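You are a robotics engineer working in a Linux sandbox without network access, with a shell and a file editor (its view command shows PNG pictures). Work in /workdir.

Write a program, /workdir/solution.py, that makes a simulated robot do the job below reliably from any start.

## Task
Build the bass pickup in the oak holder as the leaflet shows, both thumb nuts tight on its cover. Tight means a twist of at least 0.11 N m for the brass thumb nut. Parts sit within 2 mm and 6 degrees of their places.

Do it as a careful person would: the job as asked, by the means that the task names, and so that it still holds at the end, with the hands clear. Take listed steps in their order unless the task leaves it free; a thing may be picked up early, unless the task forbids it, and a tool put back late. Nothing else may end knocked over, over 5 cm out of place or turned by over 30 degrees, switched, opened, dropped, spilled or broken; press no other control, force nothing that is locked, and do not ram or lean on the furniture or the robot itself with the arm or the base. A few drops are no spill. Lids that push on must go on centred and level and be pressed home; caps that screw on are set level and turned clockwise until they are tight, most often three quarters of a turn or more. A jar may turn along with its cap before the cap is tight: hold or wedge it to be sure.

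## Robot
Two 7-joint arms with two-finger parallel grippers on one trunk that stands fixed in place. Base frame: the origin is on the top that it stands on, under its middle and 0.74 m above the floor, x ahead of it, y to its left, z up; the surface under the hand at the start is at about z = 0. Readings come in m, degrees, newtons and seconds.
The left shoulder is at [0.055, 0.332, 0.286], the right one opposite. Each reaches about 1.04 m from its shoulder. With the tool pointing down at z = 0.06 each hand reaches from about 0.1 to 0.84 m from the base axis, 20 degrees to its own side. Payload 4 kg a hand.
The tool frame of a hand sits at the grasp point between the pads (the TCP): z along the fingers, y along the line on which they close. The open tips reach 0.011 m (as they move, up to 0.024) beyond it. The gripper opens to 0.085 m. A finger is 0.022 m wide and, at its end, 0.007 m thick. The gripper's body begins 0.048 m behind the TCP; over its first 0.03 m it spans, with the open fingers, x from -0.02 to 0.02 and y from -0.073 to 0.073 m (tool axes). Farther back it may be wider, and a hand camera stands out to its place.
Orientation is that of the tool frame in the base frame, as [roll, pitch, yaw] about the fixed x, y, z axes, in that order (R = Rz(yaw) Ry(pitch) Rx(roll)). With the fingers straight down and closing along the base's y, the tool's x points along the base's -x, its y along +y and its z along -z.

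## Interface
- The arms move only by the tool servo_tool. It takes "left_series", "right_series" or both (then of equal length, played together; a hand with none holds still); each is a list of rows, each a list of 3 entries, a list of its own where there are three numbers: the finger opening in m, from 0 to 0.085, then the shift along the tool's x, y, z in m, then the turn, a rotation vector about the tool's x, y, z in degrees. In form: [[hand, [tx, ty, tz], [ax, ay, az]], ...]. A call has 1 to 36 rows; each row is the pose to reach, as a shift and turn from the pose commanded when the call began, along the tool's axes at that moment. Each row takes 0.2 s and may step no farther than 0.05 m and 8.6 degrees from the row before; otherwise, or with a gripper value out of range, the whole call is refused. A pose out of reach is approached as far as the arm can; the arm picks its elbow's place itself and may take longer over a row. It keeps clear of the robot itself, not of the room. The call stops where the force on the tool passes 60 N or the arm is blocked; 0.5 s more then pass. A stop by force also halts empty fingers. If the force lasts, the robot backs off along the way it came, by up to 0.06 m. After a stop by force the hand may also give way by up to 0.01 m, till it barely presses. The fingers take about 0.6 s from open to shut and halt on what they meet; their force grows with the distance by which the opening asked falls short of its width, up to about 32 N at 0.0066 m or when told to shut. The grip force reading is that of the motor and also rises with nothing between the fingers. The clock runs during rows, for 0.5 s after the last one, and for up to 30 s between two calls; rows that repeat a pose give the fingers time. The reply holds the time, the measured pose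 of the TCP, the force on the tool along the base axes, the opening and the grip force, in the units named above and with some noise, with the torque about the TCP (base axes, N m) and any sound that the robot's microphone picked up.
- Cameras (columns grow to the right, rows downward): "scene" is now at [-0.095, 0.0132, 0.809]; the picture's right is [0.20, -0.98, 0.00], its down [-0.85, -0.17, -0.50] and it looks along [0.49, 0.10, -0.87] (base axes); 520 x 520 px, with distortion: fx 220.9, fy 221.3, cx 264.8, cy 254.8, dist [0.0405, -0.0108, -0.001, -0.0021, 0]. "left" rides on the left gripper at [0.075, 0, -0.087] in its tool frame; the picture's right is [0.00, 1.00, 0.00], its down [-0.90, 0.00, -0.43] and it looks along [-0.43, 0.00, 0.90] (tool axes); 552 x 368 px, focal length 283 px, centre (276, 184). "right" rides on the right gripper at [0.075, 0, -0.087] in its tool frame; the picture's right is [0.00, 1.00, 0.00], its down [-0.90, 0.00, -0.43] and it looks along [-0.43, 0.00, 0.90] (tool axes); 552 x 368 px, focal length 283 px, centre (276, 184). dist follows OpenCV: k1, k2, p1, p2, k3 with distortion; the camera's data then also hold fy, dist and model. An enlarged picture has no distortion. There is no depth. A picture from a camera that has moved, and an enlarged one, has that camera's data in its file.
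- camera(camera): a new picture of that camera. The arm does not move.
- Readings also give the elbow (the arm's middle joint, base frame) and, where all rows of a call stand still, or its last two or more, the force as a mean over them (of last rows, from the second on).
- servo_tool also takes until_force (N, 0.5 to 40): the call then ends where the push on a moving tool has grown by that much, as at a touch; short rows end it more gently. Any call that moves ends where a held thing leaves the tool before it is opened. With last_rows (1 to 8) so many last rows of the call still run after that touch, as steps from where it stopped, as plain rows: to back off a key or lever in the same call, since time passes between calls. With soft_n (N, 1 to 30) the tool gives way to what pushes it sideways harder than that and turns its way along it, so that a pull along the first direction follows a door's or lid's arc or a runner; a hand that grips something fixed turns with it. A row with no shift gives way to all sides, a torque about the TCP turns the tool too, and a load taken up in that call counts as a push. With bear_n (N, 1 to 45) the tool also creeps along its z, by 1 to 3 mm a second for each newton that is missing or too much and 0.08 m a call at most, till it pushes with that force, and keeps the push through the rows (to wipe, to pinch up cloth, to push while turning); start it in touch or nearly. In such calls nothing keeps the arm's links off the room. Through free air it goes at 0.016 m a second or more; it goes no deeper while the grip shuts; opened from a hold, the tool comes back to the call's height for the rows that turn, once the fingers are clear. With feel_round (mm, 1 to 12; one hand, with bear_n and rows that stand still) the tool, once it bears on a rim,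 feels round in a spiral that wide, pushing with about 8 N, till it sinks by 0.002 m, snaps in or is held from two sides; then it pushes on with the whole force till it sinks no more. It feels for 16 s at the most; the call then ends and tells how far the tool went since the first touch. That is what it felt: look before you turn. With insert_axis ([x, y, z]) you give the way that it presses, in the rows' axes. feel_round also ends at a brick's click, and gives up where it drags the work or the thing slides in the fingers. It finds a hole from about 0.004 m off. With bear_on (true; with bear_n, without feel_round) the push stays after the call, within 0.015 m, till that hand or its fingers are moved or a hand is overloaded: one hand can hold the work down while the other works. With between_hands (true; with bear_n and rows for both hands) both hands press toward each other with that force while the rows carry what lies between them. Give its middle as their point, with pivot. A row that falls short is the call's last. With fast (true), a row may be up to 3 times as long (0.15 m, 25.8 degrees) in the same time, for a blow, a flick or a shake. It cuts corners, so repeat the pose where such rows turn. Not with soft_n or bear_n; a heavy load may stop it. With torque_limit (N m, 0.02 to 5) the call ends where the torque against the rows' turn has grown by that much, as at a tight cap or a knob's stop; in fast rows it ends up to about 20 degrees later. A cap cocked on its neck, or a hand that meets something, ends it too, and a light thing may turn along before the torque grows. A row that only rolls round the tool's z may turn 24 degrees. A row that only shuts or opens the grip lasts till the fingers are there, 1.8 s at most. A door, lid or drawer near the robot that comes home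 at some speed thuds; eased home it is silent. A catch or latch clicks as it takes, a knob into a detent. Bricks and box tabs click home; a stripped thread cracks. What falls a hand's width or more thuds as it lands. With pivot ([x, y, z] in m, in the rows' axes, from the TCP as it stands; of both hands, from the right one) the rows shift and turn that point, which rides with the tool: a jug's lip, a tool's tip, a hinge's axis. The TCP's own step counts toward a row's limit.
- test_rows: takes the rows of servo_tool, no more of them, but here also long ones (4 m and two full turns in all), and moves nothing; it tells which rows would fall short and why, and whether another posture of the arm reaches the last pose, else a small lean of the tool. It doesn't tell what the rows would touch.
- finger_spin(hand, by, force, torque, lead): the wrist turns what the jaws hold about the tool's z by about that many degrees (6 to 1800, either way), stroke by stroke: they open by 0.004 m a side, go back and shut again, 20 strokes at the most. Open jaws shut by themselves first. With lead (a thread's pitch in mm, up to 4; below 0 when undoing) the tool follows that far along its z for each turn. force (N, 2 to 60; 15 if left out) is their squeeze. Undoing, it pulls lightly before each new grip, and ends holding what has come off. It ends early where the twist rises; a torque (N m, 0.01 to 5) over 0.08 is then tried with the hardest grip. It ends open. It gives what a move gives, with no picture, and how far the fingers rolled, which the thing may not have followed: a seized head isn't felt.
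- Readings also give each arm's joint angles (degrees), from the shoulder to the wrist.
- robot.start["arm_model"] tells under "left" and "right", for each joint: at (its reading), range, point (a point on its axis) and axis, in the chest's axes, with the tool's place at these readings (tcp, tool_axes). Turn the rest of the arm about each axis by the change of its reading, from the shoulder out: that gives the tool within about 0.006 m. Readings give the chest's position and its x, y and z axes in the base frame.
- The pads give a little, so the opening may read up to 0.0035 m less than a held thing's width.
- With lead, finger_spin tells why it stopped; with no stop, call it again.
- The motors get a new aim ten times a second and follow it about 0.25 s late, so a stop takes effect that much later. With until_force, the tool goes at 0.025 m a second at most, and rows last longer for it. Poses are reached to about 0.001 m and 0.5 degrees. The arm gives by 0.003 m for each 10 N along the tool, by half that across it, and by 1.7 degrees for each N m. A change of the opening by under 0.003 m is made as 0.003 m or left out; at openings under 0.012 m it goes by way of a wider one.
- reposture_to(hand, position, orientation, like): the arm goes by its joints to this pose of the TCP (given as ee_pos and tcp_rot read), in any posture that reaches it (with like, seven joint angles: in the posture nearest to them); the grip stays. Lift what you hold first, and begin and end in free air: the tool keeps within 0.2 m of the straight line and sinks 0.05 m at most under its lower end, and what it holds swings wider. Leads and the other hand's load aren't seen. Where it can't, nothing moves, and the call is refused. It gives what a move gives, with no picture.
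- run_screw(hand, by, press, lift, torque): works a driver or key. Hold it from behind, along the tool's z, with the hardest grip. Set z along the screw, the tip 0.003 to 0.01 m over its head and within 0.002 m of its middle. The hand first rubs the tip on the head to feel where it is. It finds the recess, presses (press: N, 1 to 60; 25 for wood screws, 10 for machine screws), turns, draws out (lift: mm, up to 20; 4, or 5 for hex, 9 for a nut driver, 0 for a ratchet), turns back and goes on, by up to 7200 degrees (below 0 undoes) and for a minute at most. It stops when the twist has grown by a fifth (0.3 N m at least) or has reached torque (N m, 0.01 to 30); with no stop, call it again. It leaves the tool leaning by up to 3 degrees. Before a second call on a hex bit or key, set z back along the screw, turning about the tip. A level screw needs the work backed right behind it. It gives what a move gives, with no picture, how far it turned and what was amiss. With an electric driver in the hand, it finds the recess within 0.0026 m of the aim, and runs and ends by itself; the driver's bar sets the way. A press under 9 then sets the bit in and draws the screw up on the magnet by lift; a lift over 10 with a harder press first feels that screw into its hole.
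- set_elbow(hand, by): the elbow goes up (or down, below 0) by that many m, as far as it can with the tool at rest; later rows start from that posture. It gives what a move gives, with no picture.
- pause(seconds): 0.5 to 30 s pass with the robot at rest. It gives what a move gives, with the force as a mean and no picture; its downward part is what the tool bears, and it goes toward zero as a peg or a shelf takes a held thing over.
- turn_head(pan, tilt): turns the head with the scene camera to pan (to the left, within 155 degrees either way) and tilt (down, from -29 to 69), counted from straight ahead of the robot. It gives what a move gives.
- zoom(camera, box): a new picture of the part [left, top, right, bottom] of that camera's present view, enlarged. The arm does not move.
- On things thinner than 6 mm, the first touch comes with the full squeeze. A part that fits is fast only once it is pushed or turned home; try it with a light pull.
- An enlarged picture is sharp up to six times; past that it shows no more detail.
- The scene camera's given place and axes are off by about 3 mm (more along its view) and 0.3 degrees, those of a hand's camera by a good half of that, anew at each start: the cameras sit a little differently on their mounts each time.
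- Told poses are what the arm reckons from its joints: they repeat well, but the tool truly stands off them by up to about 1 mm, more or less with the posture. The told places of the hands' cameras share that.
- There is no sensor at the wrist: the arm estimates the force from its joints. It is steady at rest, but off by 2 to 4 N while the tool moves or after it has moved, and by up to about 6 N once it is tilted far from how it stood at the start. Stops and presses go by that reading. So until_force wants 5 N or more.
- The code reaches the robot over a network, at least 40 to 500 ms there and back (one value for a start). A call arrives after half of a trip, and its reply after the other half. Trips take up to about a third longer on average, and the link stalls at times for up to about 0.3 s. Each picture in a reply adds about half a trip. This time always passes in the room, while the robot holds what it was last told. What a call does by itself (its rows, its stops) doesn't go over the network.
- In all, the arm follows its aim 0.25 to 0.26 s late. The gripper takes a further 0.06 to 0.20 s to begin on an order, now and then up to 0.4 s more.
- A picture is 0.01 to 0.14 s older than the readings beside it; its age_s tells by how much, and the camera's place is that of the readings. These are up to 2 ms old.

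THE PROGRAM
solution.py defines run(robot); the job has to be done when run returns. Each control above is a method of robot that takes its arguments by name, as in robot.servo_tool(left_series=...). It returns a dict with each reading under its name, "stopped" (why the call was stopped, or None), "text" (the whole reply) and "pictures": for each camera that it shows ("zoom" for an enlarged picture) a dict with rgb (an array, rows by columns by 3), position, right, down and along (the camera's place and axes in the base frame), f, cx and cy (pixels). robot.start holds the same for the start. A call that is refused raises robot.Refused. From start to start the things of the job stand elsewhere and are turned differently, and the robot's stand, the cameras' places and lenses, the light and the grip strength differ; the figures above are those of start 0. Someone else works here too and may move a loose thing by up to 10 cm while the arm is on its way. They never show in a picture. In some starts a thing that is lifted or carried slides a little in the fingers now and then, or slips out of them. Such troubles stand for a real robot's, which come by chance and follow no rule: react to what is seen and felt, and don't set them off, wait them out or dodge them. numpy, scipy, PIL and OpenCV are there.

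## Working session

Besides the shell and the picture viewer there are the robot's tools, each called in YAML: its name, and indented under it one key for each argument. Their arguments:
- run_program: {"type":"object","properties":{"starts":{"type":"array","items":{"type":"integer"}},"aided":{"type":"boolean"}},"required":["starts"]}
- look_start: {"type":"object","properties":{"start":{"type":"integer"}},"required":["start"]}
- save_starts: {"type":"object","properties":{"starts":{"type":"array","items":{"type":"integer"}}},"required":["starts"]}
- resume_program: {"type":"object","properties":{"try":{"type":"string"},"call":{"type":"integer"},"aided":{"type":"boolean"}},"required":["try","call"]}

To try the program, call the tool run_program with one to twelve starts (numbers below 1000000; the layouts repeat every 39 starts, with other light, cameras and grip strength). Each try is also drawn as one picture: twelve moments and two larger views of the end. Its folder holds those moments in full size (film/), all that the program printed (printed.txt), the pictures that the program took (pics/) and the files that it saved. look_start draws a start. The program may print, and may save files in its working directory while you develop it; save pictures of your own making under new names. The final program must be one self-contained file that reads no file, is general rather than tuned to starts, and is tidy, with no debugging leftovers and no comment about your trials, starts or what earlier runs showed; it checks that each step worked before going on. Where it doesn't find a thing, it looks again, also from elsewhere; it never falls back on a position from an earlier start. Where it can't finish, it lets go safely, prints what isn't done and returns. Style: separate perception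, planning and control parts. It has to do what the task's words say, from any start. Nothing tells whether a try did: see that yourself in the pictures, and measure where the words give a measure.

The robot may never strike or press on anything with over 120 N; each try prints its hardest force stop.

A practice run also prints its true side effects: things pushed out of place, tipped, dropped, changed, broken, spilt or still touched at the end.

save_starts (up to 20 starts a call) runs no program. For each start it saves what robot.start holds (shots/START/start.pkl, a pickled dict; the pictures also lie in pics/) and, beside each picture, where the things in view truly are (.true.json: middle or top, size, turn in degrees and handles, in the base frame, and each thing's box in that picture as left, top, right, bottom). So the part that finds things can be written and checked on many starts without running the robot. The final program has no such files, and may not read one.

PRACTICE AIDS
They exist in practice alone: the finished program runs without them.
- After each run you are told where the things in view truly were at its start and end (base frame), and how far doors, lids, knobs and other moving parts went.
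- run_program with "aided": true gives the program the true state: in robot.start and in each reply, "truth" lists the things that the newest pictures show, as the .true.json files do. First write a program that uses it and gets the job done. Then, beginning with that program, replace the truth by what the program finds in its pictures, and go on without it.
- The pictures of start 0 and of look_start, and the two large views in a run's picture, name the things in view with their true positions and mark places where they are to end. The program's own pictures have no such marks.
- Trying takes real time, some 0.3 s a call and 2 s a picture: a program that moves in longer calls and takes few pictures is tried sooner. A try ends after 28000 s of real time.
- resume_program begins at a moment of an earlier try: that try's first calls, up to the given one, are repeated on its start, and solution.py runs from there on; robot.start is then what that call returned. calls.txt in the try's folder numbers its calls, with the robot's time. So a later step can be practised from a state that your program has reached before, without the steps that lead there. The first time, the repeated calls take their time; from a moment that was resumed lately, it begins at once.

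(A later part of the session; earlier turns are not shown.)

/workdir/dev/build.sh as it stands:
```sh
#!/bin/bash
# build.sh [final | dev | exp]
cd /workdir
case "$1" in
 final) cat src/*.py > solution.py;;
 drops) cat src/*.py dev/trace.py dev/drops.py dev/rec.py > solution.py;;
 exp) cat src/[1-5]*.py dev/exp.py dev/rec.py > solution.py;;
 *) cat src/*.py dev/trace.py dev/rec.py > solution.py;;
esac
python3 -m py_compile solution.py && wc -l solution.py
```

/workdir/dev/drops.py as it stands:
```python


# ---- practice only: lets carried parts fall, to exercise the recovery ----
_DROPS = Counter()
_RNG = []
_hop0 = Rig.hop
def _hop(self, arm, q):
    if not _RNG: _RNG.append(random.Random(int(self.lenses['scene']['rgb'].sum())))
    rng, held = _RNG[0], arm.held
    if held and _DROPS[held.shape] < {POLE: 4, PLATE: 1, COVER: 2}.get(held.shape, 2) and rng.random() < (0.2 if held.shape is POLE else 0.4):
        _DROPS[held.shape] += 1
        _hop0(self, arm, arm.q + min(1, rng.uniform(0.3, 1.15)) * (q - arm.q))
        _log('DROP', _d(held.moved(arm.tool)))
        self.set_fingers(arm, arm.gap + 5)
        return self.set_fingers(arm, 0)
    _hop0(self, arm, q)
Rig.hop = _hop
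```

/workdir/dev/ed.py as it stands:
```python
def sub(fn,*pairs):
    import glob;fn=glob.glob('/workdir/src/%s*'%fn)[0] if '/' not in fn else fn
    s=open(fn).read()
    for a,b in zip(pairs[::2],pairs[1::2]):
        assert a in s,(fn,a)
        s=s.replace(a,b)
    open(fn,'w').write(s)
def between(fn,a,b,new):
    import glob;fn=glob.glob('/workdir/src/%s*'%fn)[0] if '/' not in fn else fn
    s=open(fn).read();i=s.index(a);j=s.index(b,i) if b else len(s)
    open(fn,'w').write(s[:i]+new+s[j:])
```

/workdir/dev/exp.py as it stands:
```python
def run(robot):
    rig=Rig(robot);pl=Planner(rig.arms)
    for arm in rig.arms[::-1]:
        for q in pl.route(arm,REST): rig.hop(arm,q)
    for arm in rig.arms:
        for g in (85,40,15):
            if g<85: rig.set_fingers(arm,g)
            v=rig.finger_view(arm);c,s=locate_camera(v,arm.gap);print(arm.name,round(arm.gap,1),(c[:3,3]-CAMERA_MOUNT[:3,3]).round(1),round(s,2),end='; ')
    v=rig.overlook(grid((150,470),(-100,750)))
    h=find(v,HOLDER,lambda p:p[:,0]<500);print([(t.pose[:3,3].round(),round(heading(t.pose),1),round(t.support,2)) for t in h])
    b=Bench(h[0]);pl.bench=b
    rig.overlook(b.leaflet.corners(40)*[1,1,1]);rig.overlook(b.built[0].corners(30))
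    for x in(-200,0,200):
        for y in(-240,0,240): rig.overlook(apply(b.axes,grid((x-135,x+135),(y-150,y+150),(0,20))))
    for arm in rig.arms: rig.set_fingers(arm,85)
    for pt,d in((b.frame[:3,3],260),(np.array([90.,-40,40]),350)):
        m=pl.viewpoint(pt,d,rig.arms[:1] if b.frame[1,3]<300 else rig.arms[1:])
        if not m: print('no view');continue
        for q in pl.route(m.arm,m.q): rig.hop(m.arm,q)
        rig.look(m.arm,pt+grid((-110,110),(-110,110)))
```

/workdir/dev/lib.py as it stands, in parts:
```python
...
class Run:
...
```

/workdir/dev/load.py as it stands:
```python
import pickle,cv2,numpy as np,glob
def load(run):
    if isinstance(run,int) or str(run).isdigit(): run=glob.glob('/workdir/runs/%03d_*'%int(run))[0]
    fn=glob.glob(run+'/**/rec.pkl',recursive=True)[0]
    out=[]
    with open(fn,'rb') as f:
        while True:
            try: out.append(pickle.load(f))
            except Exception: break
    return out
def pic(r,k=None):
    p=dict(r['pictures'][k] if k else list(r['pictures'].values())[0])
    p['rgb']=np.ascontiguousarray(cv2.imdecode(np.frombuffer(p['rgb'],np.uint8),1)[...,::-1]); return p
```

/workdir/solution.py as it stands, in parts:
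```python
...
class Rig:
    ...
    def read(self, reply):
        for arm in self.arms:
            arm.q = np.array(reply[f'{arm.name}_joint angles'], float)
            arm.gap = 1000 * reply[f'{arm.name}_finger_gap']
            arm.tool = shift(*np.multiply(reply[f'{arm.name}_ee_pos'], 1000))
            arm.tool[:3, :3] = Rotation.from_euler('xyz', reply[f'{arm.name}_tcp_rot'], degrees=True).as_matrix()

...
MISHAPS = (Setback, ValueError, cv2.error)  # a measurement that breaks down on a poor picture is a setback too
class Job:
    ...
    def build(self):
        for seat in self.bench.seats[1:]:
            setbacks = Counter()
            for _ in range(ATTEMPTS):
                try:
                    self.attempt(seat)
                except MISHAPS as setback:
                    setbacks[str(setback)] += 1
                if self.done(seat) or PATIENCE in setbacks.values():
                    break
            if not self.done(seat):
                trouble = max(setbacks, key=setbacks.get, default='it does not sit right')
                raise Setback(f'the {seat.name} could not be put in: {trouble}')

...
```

```bash
cd /workdir && dev/build.sh final && awk 'length>120' solution.py; grep -n -i "print(\|open(\|pickle\|truth\|debug\|TODO\|trial\|earlier\|aided\|sleep" solution.py; sed -n 1,45p solution.py; python3 - <<'EOF'
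import ast,re,collections
src=open('/workdir/solution.py').read();tree=ast.parse(src)
words=collections.Counter(re.findall(r'[A-Za-z_]\w*',src))
names=set()
for n in ast.walk(tree):
    if isinstance(n,(ast.FunctionDef,ast.ClassDef)): names.add(n.name)
    if isinstance(n,(ast.Import,ast.ImportFrom)): names|={a.asname or a.name for a in n.names}
for n in tree.body:
    if isinstance(n,ast.Assign):
        for t in n.targets: names|={x.id for x in ast.walk(t) if isinstance(x,ast.Name)}
print('unused:',[n for n in names if words[n]<2])
for f in ast.walk(tree):
    if isinstance(f,ast.FunctionDef):
        used=collections.Counter(x.id for x in ast.walk(f) if isinstance(x,ast.Name) and isinstance(x.ctx,ast.Load))
        st={x.id for x in ast.walk(f) if isinstance(x,ast.Name) and isinstance(x.ctx,ast.Store)}|{a.arg for a in f.args.args}
        u=[s for s in st if not used[s] and s not in('_','self')]
        if u: print(f.name,u)
EOF
```

```text
2391 solution.py
2388:        print(f'Giving up: {reason}.')
2391:    print(f'Not done: {", ".join(undone)}.' if undone else 'The pickup is built and both thumb nuts are tight.')
"""Builds the bass pickup in its oak holder, in the order of the leaflet.

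Lengths are millimetres and angles degrees; metres appear only where the robot is spoken to.
Poses are 4 x 4 matrices. The file has these parts:

    geometry and drawings   shapes of the parts, the hand and the bench
    perception              finding things in pictures and measuring their poses
    planning                kinematics, clearance, routes and grasps
    control                 calls to the robot
    the job                 the steps of the leaflet, each with its checks
"""
import contextlib
import itertools
import random
from collections import Counter
from dataclasses import dataclass, replace
from functools import cached_property

import cv2
import numpy as np
from scipy import ndimage
from scipy.spatial.transform import Rotation

# ======================================================================================
# Geometry
# ======================================================================================


def shift(x=0.0, y=0.0, z=0.0):
    pose = np.eye(4)
    pose[:3, 3] = x, y, z
    return pose


def turn(x=0.0, y=0.0, z=0.0):
    """The pose that is turned by a rotation vector."""
    pose = np.eye(4)
    pose[:3, :3] = cv2.Rodrigues(np.radians([x, y, z]))[0]
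    return pose


def twisted(twist):
    """The pose for three shifts and three turns."""
    return shift(*twist[:3]) @ turn(*twist[3:])

unused: []
```

run_program:
  starts: [151,153,154,155,156,157,158,159,160,161,162,163]

```text
start 151: the program ran to its end; ended at 1332 s after 454 calls; force stops 0; side effects: none; picture: runs/060_start151/film.png
truly, at the start (base frame, m): pickup base plate middle [0.173, -0.224, 0.019], turned -98.0 degrees; bar magnet middle [0.458, 0.041, 0.003], turned -41.0 degrees; wound coil middle [0.375, 0.35, 0.007], turned 124.0 degrees; bar magnet middle [0.398, -0.08, 0.003], turned 59.0 degrees; wound coil middle [0.187, 0.146, 0.007], turned 108.0 degrees; steel pole middle [0.429, 0.209, 0.01], turned -13.0 degrees; steel pole middle [0.475, 0.235, 0.01], turned -127.0 degrees; steel pole middle [0.468, 0.341, 0.01], turned -112.0 degrees; steel pole middle [0.463, 0.132, 0.01], turned -69.0 degrees; steel pole middle [0.485, 0.171, 0.01], turned 35.0 degrees; pickup cover middle [0.154, -0.037, 0.012], turned 160.0 degrees; brass thumb nut middle [0.327, -0.146, 0.006], turned -106.0 degrees; pickup leaflet middle [0.614, 0.062, 0.133], turned -89.0 degrees; burnt valve middle [0.296, -0.351, 0.063], turned -105.0 degrees; pole block middle [0.259, 0.292, 0.006], turned -90.0 degrees; output valve middle [0.242, -0.351, 0.063], turned -62.0 degrees
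truly, at the end (base frame, m): pickup base plate middle [0.334, 0.077, 0.035], turned -90.0 degrees; bar magnet middle [0.346, 0.077, 0.024], turned -90.0 degrees; wound coil middle [0.346, 0.077, 0.035], turned 90.0 degrees; bar magnet middle [0.322, 0.077, 0.024], turned 90.0 degrees; wound coil middle [0.322, 0.077, 0.035], turned 89.0 degrees; steel pole middle [0.322, 0.096, 0.037], turned -80.0 degrees; steel pole middle [0.346, 0.077, 0.037], turned -13.0 degrees; steel pole middle [0.322, 0.077, 0.037], turned 21.0 degrees; steel pole middle [0.322, 0.042, 0.037], turned -101.0 degrees; steel pole middle [0.322, 0.06, 0.037], turned 145.0 degrees; steel pole middle [0.346, 0.059, 0.037], turned -56.0 degrees; steel pole middle [0.346, 0.113, 0.037], turned -60.0 degrees; steel pole middle [0.346, 0.095, 0.037], turned -13.0 degrees; steel pole middle [0.322, 0.114, 0.037], turned 79.0 degrees; pickup cover middle [0.335, 0.077, 0.033], turned 89.0 degrees; brass thumb nut middle [0.335, 0.141, 0.051], turned 51.0 degrees
The pickup is built and both thumb nuts are tight.

start 153: the program ran to its end; ended at 1515 s after 512 calls; force stops 0; side effects: none; picture: runs/060_start153/film.png
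truly, at the start (base frame, m): pickup base plate middle [0.168, -0.156, 0.019], turned 1.0 degrees; bar magnet middle [0.467, 0.093, 0.003], turned 101.0 degrees; wound coil middle [0.342, 0.277, 0.007], turned 109.0 degrees; bar magnet middle [0.546, -0.198, 0.003], turned 77.0 degrees; wound coil middle [0.464, 0.285, 0.007], turned -78.0 degrees; steel pole middle [0.27, -0.037, 0.01], turned -113.0 degrees; steel pole middle [0.414, 0.323, 0.01], turned -179.0 degrees; steel pole middle [0.516, 0.359, 0.01], turned -83.0 degrees; steel pole middle [0.281, -0.191, 0.01], turned 47.0 degrees; steel pole middle [0.262, 0.166, 0.01], turned 42.0 degrees; steel pole middle [0.257, 0.052, 0.01], turned 14.0 degrees; steel pole middle [0.415, 0.087, 0.01], turned -25.0 degrees; pickup cover middle [0.358, -0.19, 0.012], turned 112.0 degrees; brass thumb nut middle [0.32, -0.072, 0.006], turned -57.0 degrees; brass thumb nut middle [0.094, 0.153, 0.006], turned -91.0 degrees; pole block middle [0.259, 0.292, 0.006], turned -90.0 degrees
truly, at the end (base frame, m): pickup base plate middle [0.334, 0.077, 0.035], turned 90.0 degrees; bar magnet middle [0.346, 0.076, 0.024], turned 90.0 degrees; wound coil middle [0.346, 0.076, 0.035], turned 90.0 degrees; bar magnet middle [0.322, 0.076, 0.024], turned 90.0 degrees; wound coil middle [0.322, 0.076, 0.035], turned -90.0 degrees; steel pole middle [0.346, 0.094, 0.037], turned -102.0 degrees; steel pole middle [0.323, 0.04, 0.037], turned 124.0 degrees; steel pole middle [0.323, 0.094, 0.037], turned 82.0 degrees; steel pole middle [0.322, 0.076, 0.037], turned -154.0 degrees; steel pole middle [0.347, 0.076, 0.037], turned 37.0 degrees; steel pole middle [0.322, 0.112, 0.037], turned -123.0 degrees; steel pole middle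 [0.347, 0.04, 0.037], turned 33.0 degrees; steel pole middle [0.347, 0.112, 0.037], turned -146.0 degrees; pickup cover middle [0.335, 0.076, 0.033], turned 89.0 degrees; brass thumb nut middle [0.333, 0.013, 0.051], turned 167.0 degrees; brass thumb nut middle [0.335, 0.141, 0.051], turned 128.0 degrees
The pickup is built and both thumb nuts are tight.

start 154: the program ran to its end; ended at 1445 s after 501 calls; force stops 0; side effects: none; picture: runs/060_start154/film.png
truly, at the start (base frame, m): pickup base plate middle [0.164, 0.003, 0.019], turned 8.0 degrees; bar magnet middle [0.376, -0.029, 0.003], turned -104.0 degrees; wound coil middle [0.361, 0.328, 0.007], turned -81.0 degrees; bar magnet middle [0.431, 0.078, 0.003], turned 66.0 degrees; wound coil middle [0.409, 0.334, 0.007], turned -88.0 degrees; steel pole middle [0.167, 0.365, 0.01], turned -137.0 degrees; steel pole middle [0.484, 0.415, 0.01], turned 114.0 degrees; steel pole middle [0.272, 0.145, 0.01], turned -173.0 degrees; steel pole middle [0.451, 0.263, 0.01], turned -53.0 degrees; steel pole middle [0.461, 0.216, 0.01], turned -57.0 degrees; steel pole middle [0.384, 0.457, 0.01], turned -167.0 degrees; steel pole middle [0.422, 0.238, 0.01], turned 155.0 degrees; steel pole middle [0.182, 0.125, 0.01], turned 34.0 degrees; steel pole middle [0.489, 0.242, 0.01], turned 89.0 degrees; pickup cover middle [0.189, -0.168, 0.012], turned 47.0 degrees; brass thumb nut middle [0.122, 0.155, 0.006], turned 71.0 degrees
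truly, at the end (base frame, m): pickup base plate middle [0.334, 0.128, 0.035], turned -90.0 degrees; bar magnet middle [0.323, 0.128, 0.024], turned -90.0 degrees; wound coil middle [0.347, 0.128, 0.035], turned -90.0 degrees; bar magnet middle [0.347, 0.128, 0.024], turned 90.0 degrees; wound coil middle [0.323, 0.127, 0.035], turned -90.0 degrees; steel pole middle [0.323, 0.164, 0.037], turned 168.0 degrees; steel pole middle [0.347, 0.164, 0.037], turned 100.0 degrees; steel pole middle [0.347, 0.092, 0.037], turned 109.0 degrees; steel pole middle [0.323, 0.11, 0.037], turned 163.0 degrees; steel pole middle [0.347, 0.128, 0.037], turned -79.0 degrees; steel pole middle [0.323, 0.146, 0.037], turned 78.0 degrees; steel pole middle [0.323, 0.128, 0.037], turned -169.0 degrees; steel pole middle [0.347, 0.11, 0.037], turned 124.0 degrees; steel pole middle [0.323, 0.092, 0.037], turned -78.0 degrees; steel pole middle [0.347, 0.146, 0.037], turned 56.0 degrees; pickup cover middle [0.335, 0.127, 0.033], turned 90.0 degrees
The pickup is built and both thumb nuts are tight.

start 155: the program ran to its end; ended at 1471 s after 487 calls; force stops 0; side effects: none; picture: runs/060_start155/film.png
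truly, at the start (base frame, m): pickup base plate middle [0.224, -0.108, 0.019], turned 67.0 degrees; bar magnet middle [0.459, -0.001, 0.003], turned -62.0 degrees; wound coil middle [0.144, 0.205, 0.007], turned 107.0 degrees; bar magnet middle [0.496, 0.151, 0.003], turned 85.0 degrees; wound coil middle [0.374, 0.349, 0.007], turned 119.0 degrees; steel pole middle [0.444, 0.145, 0.01], turned 63.0 degrees; steel pole middle [0.437, 0.364, 0.01], turned -75.0 degrees; steel pole middle [0.253, 0.072, 0.01], turned 41.0 degrees; steel pole middle [0.331, 0.468, 0.01], turned 66.0 degrees; steel pole middle [0.437, 0.331, 0.01], turned 30.0 degrees; steel pole middle [0.239, 0.502, 0.01], turned -48.0 degrees; steel pole middle [0.454, 0.411, 0.01], turned -170.0 degrees; steel pole middle [0.224, 0.213, 0.01], turned -26.0 degrees; steel pole middle [0.461, 0.09, 0.01], turned 40.0 degrees; pickup cover middle [0.359, -0.051, 0.012], turned -79.0 degrees; brass thumb nut middle [0.409, 0.134, 0.006], turned 90.0 degrees
truly, at the end (base frame, m): pickup base plate middle [0.334, 0.177, 0.035], turned 90.0 degrees; bar magnet middle [0.346, 0.177, 0.024], turned -89.0 degrees; wound coil middle [0.322, 0.177, 0.035], turned 91.0 degrees; bar magnet middle [0.322, 0.177, 0.024], turned 91.0 degrees; wound coil middle [0.346, 0.177, 0.035], turned 91.0 degrees; steel pole middle [0.346, 0.141, 0.037], turned 148.0 degrees; steel pole middle [0.323, 0.14, 0.037], turned -89.0 degrees; steel pole middle [0.321, 0.212, 0.037], turned -56.0 degrees; steel pole middle [0.346, 0.177, 0.037], turned 34.0 degrees; steel pole middle [0.322, 0.176, 0.037], turned 35.0 degrees; steel pole middle [0.345, 0.213, 0.037], turned -11.0 degrees; steel pole middle [0.322, 0.194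, 0.037], turned -100.0 degrees; steel pole middle [0.323, 0.158, 0.037], turned 165.0 degrees; steel pole middle [0.346, 0.159, 0.037], turned -33.0 degrees; steel pole middle [0.345, 0.195, 0.037], turned 57.0 degrees; pickup cover middle [0.334, 0.176, 0.033], turned -90.0 degrees
The pickup is built and both thumb nuts are tight.

start 156: the program ran to its end; ended at 1585 s after 538 calls; force stops 0; side effects: none; picture: runs/060_start156/film.png
truly, at the start (base frame, m): pickup base plate middle [0.435, 0.107, 0.019], turned -110.0 degrees; bar magnet middle [0.21, 0.035, 0.003], turned -63.0 degrees; wound coil middle [0.139, 0.186, 0.007], turned -84.0 degrees; bar magnet middle [0.535, -0.226, 0.003], turned 123.0 degrees; wound coil middle [0.541, 0.365, 0.007], turned -73.0 degrees; steel pole middle [0.353, 0.367, 0.01], turned 124.0 degrees; steel pole middle [0.407, 0.223, 0.01], turned 45.0 degrees; steel pole middle [0.224, 0.171, 0.01], turned 97.0 degrees; steel pole middle [0.469, -0.044, 0.01], turned -91.0 degrees; steel pole middle [0.394, 0.364, 0.01], turned -124.0 degrees; steel pole middle [0.329, 0.238, 0.01], turned 164.0 degrees; steel pole middle [0.239, 0.141, 0.01], turned 56.0 degrees; steel pole middle [0.173, 0.38, 0.01], turned -134.0 degrees; steel pole middle [0.373, 0.29, 0.01], turned 69.0 degrees; pickup cover middle [0.402, -0.153, 0.012], turned -40.0 degrees; brass thumb nut middle [0.147, 0.299, 0.006], turned 22.0 degrees
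truly, at the end (base frame, m): pickup base plate middle [0.334, 0.077, 0.035], turned -90.0 degrees; bar magnet middle [0.323, 0.076, 0.024], turned -90.0 degrees; wound coil middle [0.347, 0.076, 0.035], turned 90.0 degrees; wound coil middle [0.323, 0.076, 0.035], turned -90.0 degrees; steel pole middle [0.323, 0.076, 0.037], turned -11.0 degrees; steel pole middle [0.323, 0.094, 0.037], turned 124.0 degrees; steel pole middle [0.347, 0.076, 0.037], turned 34.0 degrees; steel pole middle [0.323, 0.058, 0.037], turned 155.0 degrees; steel pole middle [0.347, 0.094, 0.037], turned -56.0 degrees; steel pole middle [0.323, 0.04, 0.037], turned -148.0 degrees; steel pole middle [0.347, 0.058, 0.037], turned 146.0 degrees; steel pole middle [0.347, 0.04, 0.037], turned 169.0 degrees; steel pole middle [0.323, 0.112, 0.037], turned -174.0 degrees; steel pole middle [0.347, 0.112, 0.037], turned 56.0 degrees; pickup cover middle [0.335, 0.076, 0.033], turned -90.0 degrees; brass thumb nut middle [0.334, 0.141, 0.051], turned -86.0 degrees
The pickup is built and both thumb nuts are tight.

start 157: the program ran to its end; ended at 1414 s after 461 calls; force stops 0; side effects: none; picture: runs/060_start157/film.png
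truly, at the start (base frame, m): pickup base plate middle [0.118, -0.078, 0.019], turned 90.0 degrees; bar magnet middle [0.474, -0.067, 0.003], turned -96.0 degrees; wound coil middle [0.444, 0.084, 0.007], turned 32.0 degrees; bar magnet middle [0.532, -0.18, 0.003], turned -107.0 degrees; wound coil middle [0.415, 0.235, 0.007], turned -102.0 degrees; steel pole middle [0.159, 0.261, 0.01], turned 158.0 degrees; steel pole middle [0.462, 0.247, 0.01], turned 123.0 degrees; steel pole middle [0.263, 0.081, 0.01], turned 129.0 degrees; steel pole middle [0.503, 0.331, 0.01], turned 3.0 degrees; steel pole middle [0.258, 0.135, 0.01], turned 126.0 degrees; steel pole middle [0.346, 0.302, 0.01], turned 114.0 degrees; steel pole middle [0.291, -0.031, 0.01], turned -112.0 degrees; steel pole middle [0.179, 0.046, 0.01], turned -135.0 degrees; steel pole middle [0.162, 0.185, 0.01], turned 67.0 degrees; steel pole middle [0.353, 0.238, 0.01], turned 151.0 degrees; pickup cover middle [0.298, -0.138, 0.012], turned -112.0 degrees
truly, at the end (base frame, m): pickup base plate middle [0.334, 0.077, 0.035], turned 90.0 degrees; bar magnet middle [0.346, 0.078, 0.024], turned -91.0 degrees; wound coil middle [0.346, 0.078, 0.035], turned 90.0 degrees; bar magnet middle [0.322, 0.078, 0.024], turned -90.0 degrees; wound coil middle [0.322, 0.078, 0.035], turned -90.0 degrees; steel pole middle [0.322, 0.114, 0.037], turned -123.0 degrees; steel pole middle [0.322, 0.042, 0.037], turned 102.0 degrees; steel pole middle [0.345, 0.042, 0.037], turned -152.0 degrees; steel pole middle [0.322, 0.078, 0.037], turned -11.0 degrees; steel pole middle [0.345, 0.06, 0.037], turned 106.0 degrees; steel pole middle [0.322, 0.06, 0.037], turned 102.0 degrees; steel pole middle [0.345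, 0.078, 0.037], turned -102.0 degrees; steel pole middle [0.346, 0.096, 0.037], turned -124.0 degrees; steel pole middle [0.322, 0.096, 0.037], turned 124.0 degrees; steel pole middle [0.346, 0.114, 0.037], turned 138.0 degrees; pickup cover middle [0.334, 0.077, 0.033], turned -90.0 degrees
The pickup is built and both thumb nuts are tight.

start 158: the program ran to its end; ended at 1415 s after 479 calls; force stops 0; side effects: none; picture: runs/060_start158/film.png
truly, at the start (base frame, m): pickup base plate middle [0.436, -0.105, 0.019], turned 111.0 degrees; bar magnet middle [0.448, 0.124, 0.003], turned 164.0 degrees; wound coil middle [0.426, 0.051, 0.007], turned 156.0 degrees; bar magnet middle [0.48, -0.255, 0.003], turned 18.0 degrees; wound coil middle [0.48, 0.373, 0.007], turned -138.0 degrees; steel pole middle [0.423, 0.253, 0.01], turned -176.0 degrees; steel pole middle [0.336, 0.315, 0.01], turned 94.0 degrees; steel pole middle [0.381, 0.188, 0.01], turned 85.0 degrees; steel pole middle [0.246, 0.101, 0.01], turned -161.0 degrees; steel pole middle [0.451, 0.142, 0.005], turned 162.0 degrees; steel pole middle [0.249, 0.07, 0.01], turned -102.0 degrees; steel pole middle [0.368, 0.327, 0.01], turned 39.0 degrees; steel pole middle [0.337, 0.219, 0.01], turned -156.0 degrees; pickup cover middle [0.245, -0.157, 0.012], turned -102.0 degrees; brass thumb nut middle [0.21, 0.128, 0.006], turned 141.0 degrees; brass thumb nut middle [0.216, 0.184, 0.006], turned -146.0 degrees
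truly, at the end (base frame, m): pickup base plate middle [0.334, 0.078, 0.035], turned 90.0 degrees; bar magnet middle [0.322, 0.078, 0.024], turned 90.0 degrees; wound coil middle [0.346, 0.078, 0.035], turned 89.0 degrees; wound coil middle [0.322, 0.078, 0.035], turned 90.0 degrees; steel pole middle [0.322, 0.042, 0.037], turned 169.0 degrees; steel pole middle [0.322, 0.06, 0.037], turned 101.0 degrees; steel pole middle [0.323, 0.096, 0.037], turned -101.0 degrees; steel pole middle [0.346, 0.078, 0.037], turned 78.0 degrees; steel pole middle [0.346, 0.06, 0.037], turned -169.0 degrees; steel pole middle [0.323, 0.114, 0.037], turned 8.0 degrees; steel pole middle [0.346, 0.042, 0.037], turned -147.0 degrees; steel pole middle [0.322, 0.078, 0.037], turned 26.0 degrees; steel pole middle [0.347, 0.096, 0.037], turned -169.0 degrees; steel pole middle [0.347, 0.113, 0.037], turned 56.0 degrees; pickup cover middle [0.334, 0.077, 0.033], turned -90.0 degrees; brass thumb nut middle [0.333, 0.014, 0.051], turned 103.0 degrees
The pickup is built and both thumb nuts are tight.

start 159: the program ran to its end; ended at 1453 s after 476 calls; force stops 0; side effects: none; picture: runs/060_start159/film.png
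truly, at the start (base frame, m): pickup base plate middle [0.133, 0.059, 0.019], turned -133.0 degrees; bar magnet middle [0.438, 0.047, 0.003], turned 22.0 degrees; wound coil middle [0.388, 0.427, 0.007], turned -87.0 degrees; bar magnet middle [0.429, -0.058, 0.003], turned 37.0 degrees; wound coil middle [0.481, 0.467, 0.007], turned -55.0 degrees; steel pole middle [0.438, 0.198, 0.01], turned 177.0 degrees; steel pole middle [0.369, 0.304, 0.01], turned 143.0 degrees; steel pole middle [0.334, 0.379, 0.01], turned -7.0 degrees; steel pole middle [0.395, 0.118, 0.01], turned -77.0 degrees; steel pole middle [0.325, 0.321, 0.01], turned 144.0 degrees; steel pole middle [0.277, 0.123, 0.01], turned 152.0 degrees; pickup cover middle [0.307, -0.034, 0.012], turned -83.0 degrees; brass thumb nut middle [0.399, 0.255, 0.006], turned -177.0 degrees; pole block middle [0.259, 0.392, 0.006], turned -90.0 degrees; pickup leaflet middle [0.618, 0.177, 0.133], turned -90.0 degrees; burnt valve middle [0.296, -0.251, 0.063], turned -105.0 degrees
truly, at the end (base frame, m): pickup base plate middle [0.334, 0.176, 0.035], turned -90.0 degrees; wound coil middle [0.347, 0.176, 0.035], turned -90.0 degrees; wound coil middle [0.323, 0.176, 0.035], turned -90.0 degrees; steel pole middle [0.347, 0.158, 0.037], turned 169.0 degrees; steel pole middle [0.323, 0.194, 0.037], turned -101.0 degrees; steel pole middle [0.347, 0.176, 0.037], turned 114.0 degrees; steel pole middle [0.347, 0.212, 0.037], turned -25.0 degrees; steel pole middle [0.347, 0.14, 0.037], turned -146.0 degrees; steel pole middle [0.323, 0.176, 0.037], turned -174.0 degrees; steel pole middle [0.346, 0.194, 0.037], turned 114.0 degrees; steel pole middle [0.323, 0.212, 0.037], turned -123.0 degrees; pickup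 cover middle [0.334, 0.176, 0.033], turned -90.0 degrees; brass thumb nut middle [0.335, 0.112, 0.051], turned 52.0 degrees; brass thumb nut middle [0.334, 0.24, 0.051], turned 7.0 degrees
The pickup is built and both thumb nuts are tight.

start 160: the program ran to its end; ended at 1704 s after 524 calls; force stops 0; side effects: none; picture: runs/060_start160/film.png
truly, at the start (base frame, m): pickup base plate middle [0.181, 0.228, 0.019], turned -37.0 degrees; bar magnet middle [0.424, 0.31, 0.003], turned -120.0 degrees; wound coil middle [0.431, 0.496, 0.007], turned -175.0 degrees; bar magnet middle [0.542, 0.239, 0.003], turned -69.0 degrees; wound coil middle [0.376, 0.709, 0.007], turned -11.0 degrees; steel pole middle [0.333, 0.627, 0.01], turned 92.0 degrees; steel pole middle [0.464, 0.557, 0.01], turned -99.0 degrees; steel pole middle [0.366, 0.642, 0.01], turned 164.0 degrees; steel pole middle [0.412, 0.658, 0.01], turned 111.0 degrees; steel pole middle [0.399, 0.411, 0.01], turned -75.0 degrees; burnt valve middle [0.296, 0.049, 0.063], turned -105.0 degrees; burnt valve middle [0.296, -0.015, 0.063], turned -55.0 degrees; output valve middle [0.242, 0.049, 0.063], turned -62.0 degrees; output valve middle [0.242, -0.015, 0.063], turned -122.0 degrees; shield can middle [0.304, -0.167, 0.101], turned -90.0 degrees; scrap tray middle [0.429, 0.019, 0.015], turned -90.0 degrees
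truly, at the end (base frame, m): pickup base plate middle [0.334, 0.477, 0.035], turned 90.0 degrees; bar magnet middle [0.346, 0.476, 0.024], turned -90.0 degrees; wound coil middle [0.346, 0.476, 0.035], turned -90.0 degrees; bar magnet middle [0.322, 0.476, 0.024], turned -90.0 degrees; wound coil middle [0.322, 0.476, 0.035], turned -90.0 degrees; steel pole middle [0.323, 0.513, 0.037], turned -57.0 degrees; steel pole middle [0.346, 0.44, 0.037], turned -12.0 degrees; steel pole middle [0.346, 0.458, 0.037], turned -57.0 degrees; steel pole middle [0.322, 0.477, 0.037], turned -11.0 degrees; steel pole middle [0.346, 0.476, 0.037], turned 146.0 degrees; steel pole middle [0.323, 0.495, 0.037], turned -124.0 degrees; steel pole middle [0.346, 0.494, 0.037], turned 101.0 degrees; steel pole middle [0.347, 0.512, 0.037], turned -12.0 degrees; pickup cover middle [0.334, 0.476, 0.033], turned 89.0 degrees; brass thumb nut middle [0.335, 0.541, 0.051], turned 165.0 degrees
The pickup is built and both thumb nuts are tight.

start 161: the program ran to its end; ended at 1603 s after 518 calls; force stops 0; side effects: none; picture: runs/060_start161/film.png
truly, at the start (base frame, m): pickup base plate middle [0.219, -0.183, 0.019], turned 12.0 degrees; bar magnet middle [0.251, -0.069, 0.003], turned -108.0 degrees; wound coil middle [0.163, 0.13, 0.007], turned -104.0 degrees; bar magnet middle [0.45, 0.171, 0.003], turned -99.0 degrees; wound coil middle [0.392, 0.282, 0.007], turned 57.0 degrees; steel pole middle [0.433, 0.095, 0.01], turned 156.0 degrees; steel pole middle [0.482, 0.291, 0.01], turned 71.0 degrees; steel pole middle [0.211, 0.199, 0.01], turned 21.0 degrees; steel pole middle [0.148, 0.338, 0.01], turned -86.0 degrees; steel pole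 middle [0.395, 0.064, 0.01], turned -120.0 degrees; steel pole middle [0.243, 0.157, 0.01], turned -6.0 degrees; steel pole middle [0.169, 0.291, 0.01], turned 47.0 degrees; steel pole middle [0.136, 0.364, 0.01], turned -121.0 degrees; steel pole middle [0.214, 0.131, 0.01], turned 35.0 degrees; steel pole middle [0.397, 0.172, 0.01], turned -124.0 degrees; pickup cover middle [0.439, -0.116, 0.012], turned 58.0 degrees
truly, at the end (base frame, m): pickup base plate middle [0.334, 0.078, 0.035], turned 90.0 degrees; bar magnet middle [0.347, 0.078, 0.024], turned -90.0 degrees; wound coil middle [0.323, 0.078, 0.035], turned -90.0 degrees; bar magnet middle [0.323, 0.078, 0.024], turned -90.0 degrees; wound coil middle [0.347, 0.078, 0.035], turned 90.0 degrees; steel pole middle [0.346, 0.06, 0.037], turned 168.0 degrees; steel pole middle [0.323, 0.06, 0.037], turned -55.0 degrees; steel pole middle [0.323, 0.042, 0.037], turned 11.0 degrees; steel pole middle [0.323, 0.096, 0.037], turned -11.0 degrees; steel pole middle [0.347, 0.042, 0.037], turned -46.0 degrees; steel pole middle [0.347, 0.096, 0.037], turned -16.0 degrees; steel pole middle [0.322, 0.078, 0.037], turned 101.0 degrees; steel pole middle [0.322, 0.114, 0.037], turned -33.0 degrees; steel pole middle [0.347, 0.114, 0.037], turned 15.0 degrees; steel pole middle [0.347, 0.078, 0.037], turned -103.0 degrees; pickup cover middle [0.335, 0.077, 0.033], turned 90.0 degrees
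The pickup is built and both thumb nuts are tight.

start 162: the program ran to its end; ended at 1942 s after 606 calls; force stops 0; side effects: none; picture: runs/060_start162/film.png
truly, at the start (base frame, m): pickup base plate middle [0.185, -0.051, 0.019], turned -115.0 degrees; bar magnet middle [0.442, 0.09, 0.003], turned -30.0 degrees; bar magnet middle [0.446, -0.055, 0.003], turned -85.0 degrees; wound coil middle [0.451, 0.204, 0.007], turned -64.0 degrees; steel pole middle [0.3, 0.274, 0.01], turned 113.0 degrees; steel pole middle [0.358, 0.419, 0.01], turned 6.0 degrees; steel pole middle [0.432, 0.355, 0.01], turned 4.0 degrees; steel pole middle [0.447, 0.408, 0.01], turned -86.0 degrees; steel pole middle [0.319, 0.347, 0.01], turned 43.0 degrees; steel pole middle [0.394, 0.407, 0.01], turned -26.0 degrees; steel pole middle [0.389, 0.265, 0.01], turned 46.0 degrees; pickup cover middle [0.367, -0.058, 0.012], turned 86.0 degrees; brass thumb nut middle [0.417, 0.321, 0.006], turned 62.0 degrees; pickup leaflet middle [0.608, 0.198, 0.133], turned -92.0 degrees; pole block middle [0.259, 0.392, 0.006], turned -90.0 degrees; burnt valve middle [0.296, -0.251, 0.063], turned -105.0 degrees
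truly, at the end (base frame, m): pickup base plate middle [0.334, 0.177, 0.035], turned -90.0 degrees; bar magnet middle [0.346, 0.176, 0.024], turned 90.0 degrees; wound coil middle [0.322, 0.176, 0.035], turned -90.0 degrees; wound coil middle [0.346, 0.176, 0.035], turned 90.0 degrees; steel pole middle [0.323, 0.194, 0.037], turned 33.0 degrees; steel pole middle [0.323, 0.212, 0.037], turned 80.0 degrees; steel pole middle [0.322, 0.14, 0.037], turned -13.0 degrees; steel pole middle [0.346, 0.194, 0.037], turned -33.0 degrees; steel pole middle [0.322, 0.158, 0.037], turned -124.0 degrees; steel pole middle [0.346, 0.176, 0.037], turned -6.0 degrees; steel pole middle [0.346, 0.212, 0.037], turned -55.0 degrees; steel pole middle [0.322, 0.176, 0.037], turned -148.0 degrees; steel pole middle [0.346, 0.158, 0.037], turned -55.0 degrees; pickup cover middle [0.334, 0.176, 0.033], turned 89.0 degrees; brass thumb nut middle [0.334, 0.241, 0.051], turned -30.0 degrees
The pickup is built and both thumb nuts are tight.

start 163: the program ran to its end; ended at 1877 s after 587 calls; force stops 0; side effects: none; picture: runs/060_start163/film.png
truly, at the start (base frame, m): pickup base plate middle [0.239, 0.078, 0.019], turned 88.0 degrees; bar magnet middle [0.206, 0.272, 0.003], turned -6.0 degrees; wound coil middle [0.434, 0.356, 0.007], turned 86.0 degrees; bar magnet middle [0.423, 0.147, 0.003], turned -116.0 degrees; wound coil middle [0.167, 0.379, 0.007], turned -51.0 degrees; steel pole middle [0.431, 0.268, 0.01], turned -96.0 degrees; steel pole middle [0.324, 0.546, 0.01], turned 19.0 degrees; steel pole middle [0.36, 0.509, 0.01], turned -124.0 degrees; steel pole middle [0.43, 0.46, 0.01], turned 139.0 degrees; steel pole middle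 [0.26, 0.212, 0.01], turned 43.0 degrees; steel pole middle [0.365, 0.407, 0.01], turned 148.0 degrees; pickup cover middle [0.359, -0.023, 0.012], turned 173.0 degrees; brass thumb nut middle [0.447, 0.074, 0.006], turned 139.0 degrees; burnt valve middle [0.296, -0.151, 0.063], turned -105.0 degrees; output valve middle [0.242, -0.151, 0.063], turned -62.0 degrees; burnt valve middle [0.296, -0.215, 0.063], turned -55.0 degrees
truly, at the end (base frame, m): pickup base plate middle [0.334, 0.277, 0.035], turned 90.0 degrees; wound coil middle [0.346, 0.276, 0.035], turned 90.0 degrees; bar magnet middle [0.322, 0.277, 0.024], turned -90.0 degrees; wound coil middle [0.322, 0.276, 0.035], turned 90.0 degrees; steel pole middle [0.323, 0.294, 0.037], turned -79.0 degrees; steel pole middle [0.346, 0.24, 0.037], turned -153.0 degrees; steel pole middle [0.347, 0.312, 0.037], turned 9.0 degrees; steel pole middle [0.323, 0.312, 0.037], turned 82.0 degrees; steel pole middle [0.347, 0.294, 0.037], turned -150.0 degrees; steel pole middle [0.347, 0.276, 0.037], turned 123.0 degrees; steel pole middle [0.323, 0.276, 0.037], turned -23.0 degrees; steel pole middle [0.346, 0.258, 0.037], turned 127.0 degrees; pickup cover middle [0.335, 0.276, 0.033], turned -90.0 degrees; brass thumb nut middle [0.334, 0.341, 0.051], turned 119.0 degrees
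The pickup is built and both thumb nuts are tight.
```

```bash
cd /workdir && cmp solution.py runs/060_start151/solution.py && echo same; ls runs/060_start151; tail -14 runs/060_start151/calls.txt | cut -c1-330; cat runs/060_start*/calls.txt | grep -i -o "stopped.*" | sed -E 's/[0-9.]+/N/g' | cut -c1-110 | sort | uniq -c | sort -rn | head -12
```

```text
same
calls.txt
film
film.png
pics
printed.txt
solution.py
441 1259.8 s finger_spin
442 1265.2 s servo_tool
443 1273.4 s finger_spin
444 1278.8 s servo_tool
445 1296.2 s finger_spin
446 1301.7 s servo_tool
447 1313.4 s finger_spin
448 1314.6 s servo_tool
449 1324.5 s finger_spin
450 1325.7 s servo_tool
451 1327.1 s servo_tool
452 1327.1 s zoom
453 1329.9 s reposture_to
454 1332.3 s reposture_to
```

```bash
cd /workdir && cat > dev/nuts.py <<'EOF'
import sys,glob,cv2,json,numpy as np
ims=[]
for d in sorted(glob.glob(f'/workdir/runs/{sys.argv[1]}_start*')):
    calls=[l.split()[-1] for l in open(d+'/calls.txt') if l.split() and l.split()[0].isdigit()]
    fs=sorted(glob.glob(d+'/pics/*zoom*.png'),key=lambda f:int(f.split('/')[-1].split('_')[0]))
    k,spins,out=0,0,[]
    for c in calls:
        if c=='finger_spin': spins+=1
        if c=='zoom':
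            if spins: out.append((fs[k],spins))
            k+=1;spins=0
    print(d[-3:],k==len(fs),[s for f,s in out],end='; ')
    for f,s in (out[0],out[-1]):
        im=cv2.resize(cv2.imread(f),(228,152),interpolation=cv2.INTER_AREA);cv2.putText(im,d.split('start')[-1],(5,16),0,.55,(0,0,255),2);ims.append(im)
while len(ims)%6: ims.append(ims[0]*0)
cv2.imwrite('/workdir/pics/s0.png',np.vstack([np.hstack(ims[i:i+6]) for i in range(0,len(ims),6)]))
EOF
python3 dev/nuts.py 060; echo; cat > dev/twists.py <<'EOF'
exec(open('/workdir/dev/lib.py').read())
for d in sorted(_g.glob(f'/workdir/runs/{sys.argv[1]}_start*')):
    R=Run(d);sp=[(n,kw,r) for n,(name,kw,r) in sorted(R.calls.items()) if name=='finger_spin']
    print(d[-3:],[(kw['torque'],(r['stopped'] or '-')[:34]) for i,(n,kw,r) in enumerate(sp) if kw['torque']>0.2])
print(sp[-2][2]['stopped'],'|',sp[-1][2]['stopped'])
EOF
python3 dev/twists.py 059
```

```text
151 True [19, 18]; 153 True [19, 19]; 154 True [19, 18]; 155 True [18, 18]; 156 True [19, 18]; 157 True [18, 19]; 158 True [19, 18]; 159 True [19, 19]; 160 True [19, 18]; 161 True [19, 18]; 162 True [18, 18]; 163 True [19, 18]; 
140 [(0.22, 'the twist at the wrist rose to the'), (0.22, 'the twist at the wrist rose to the')]
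141 [(0.22, '-'), (0.22, 'the twist at the wrist rose to the')]
142 [(0.22, 'the twist at the wrist rose to the'), (0.22, 'the twist at the wrist rose to the')]
143 [(0.22, '-'), (0.22, 'the twist at the wrist rose to the')]
144 [(0.22, 'the twist at the wrist rose to the'), (0.22, 'the twist at the wrist rose to the')]
145 [(0.22, '-'), (0.22, '-')]
146 [(0.22, '-'), (0.22, 'the twist at the wrist rose to the')]
147 [(0.22, 'the twist at the wrist rose to the'), (0.22, 'the twist at the wrist rose to the')]
148 [(0.22, 'the twist at the wrist rose to the'), (0.22, 'the twist at the wrist rose to the')]
149 [(0.22, 'the twist at the wrist rose to the'), (0.22, 'the twist at the wrist rose to the')]
150 [(0.22, '-'), (0.22, 'the twist at the wrist rose to the')]
175 [(0.22, 'the twist at the wrist rose to the'), (0.22, 'the twist at the wrist rose to the')]
the twist at the wrist rose to the torque asked for | the twist at the wrist rose to the torque asked for
```

View /workdir/pics/s0.png

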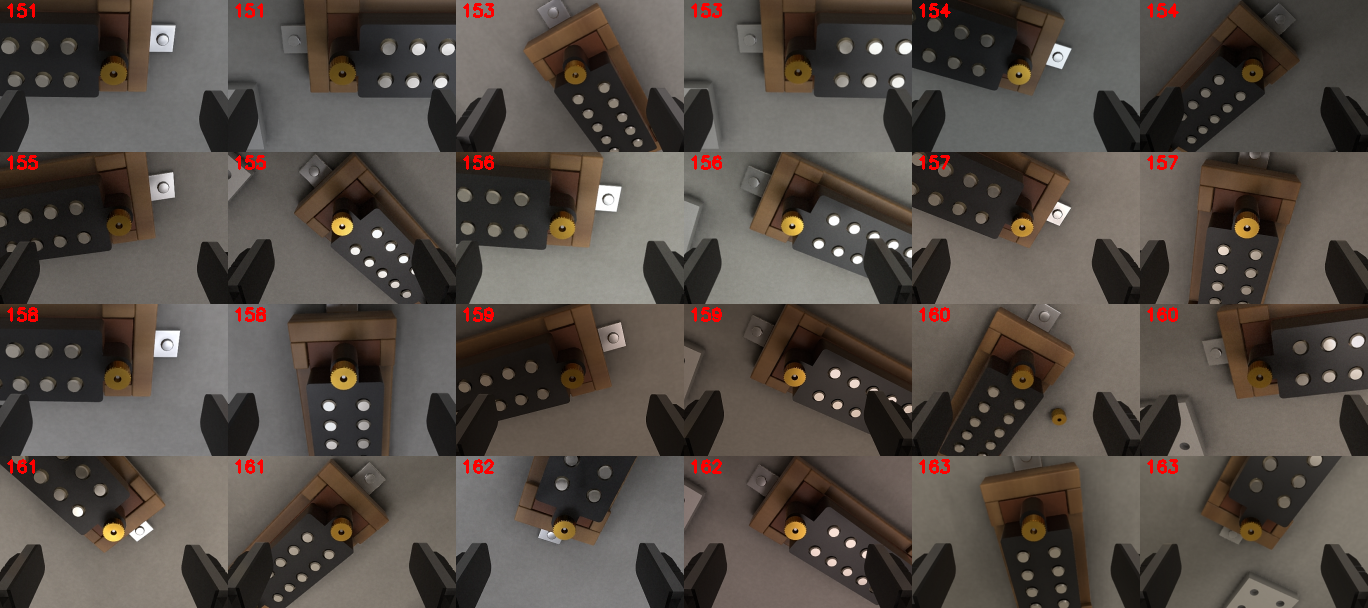

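```bash
cd /workdir && cp solution.py dev/solution_060.py && python3 - <<'EOF'
exec(open('/workdir/dev/ed.py').read())
sub('60',"""                except MISHAPS as setback:
                    setbacks[str(setback)] += 1
""","""                except MISHAPS as setback:
                    print(f'Setback at the {seat.name}: {setback}.')
                    setbacks[str(setback)] += 1
""")
EOF
dev/build.sh dev
```

```text
2497 solution.py
```

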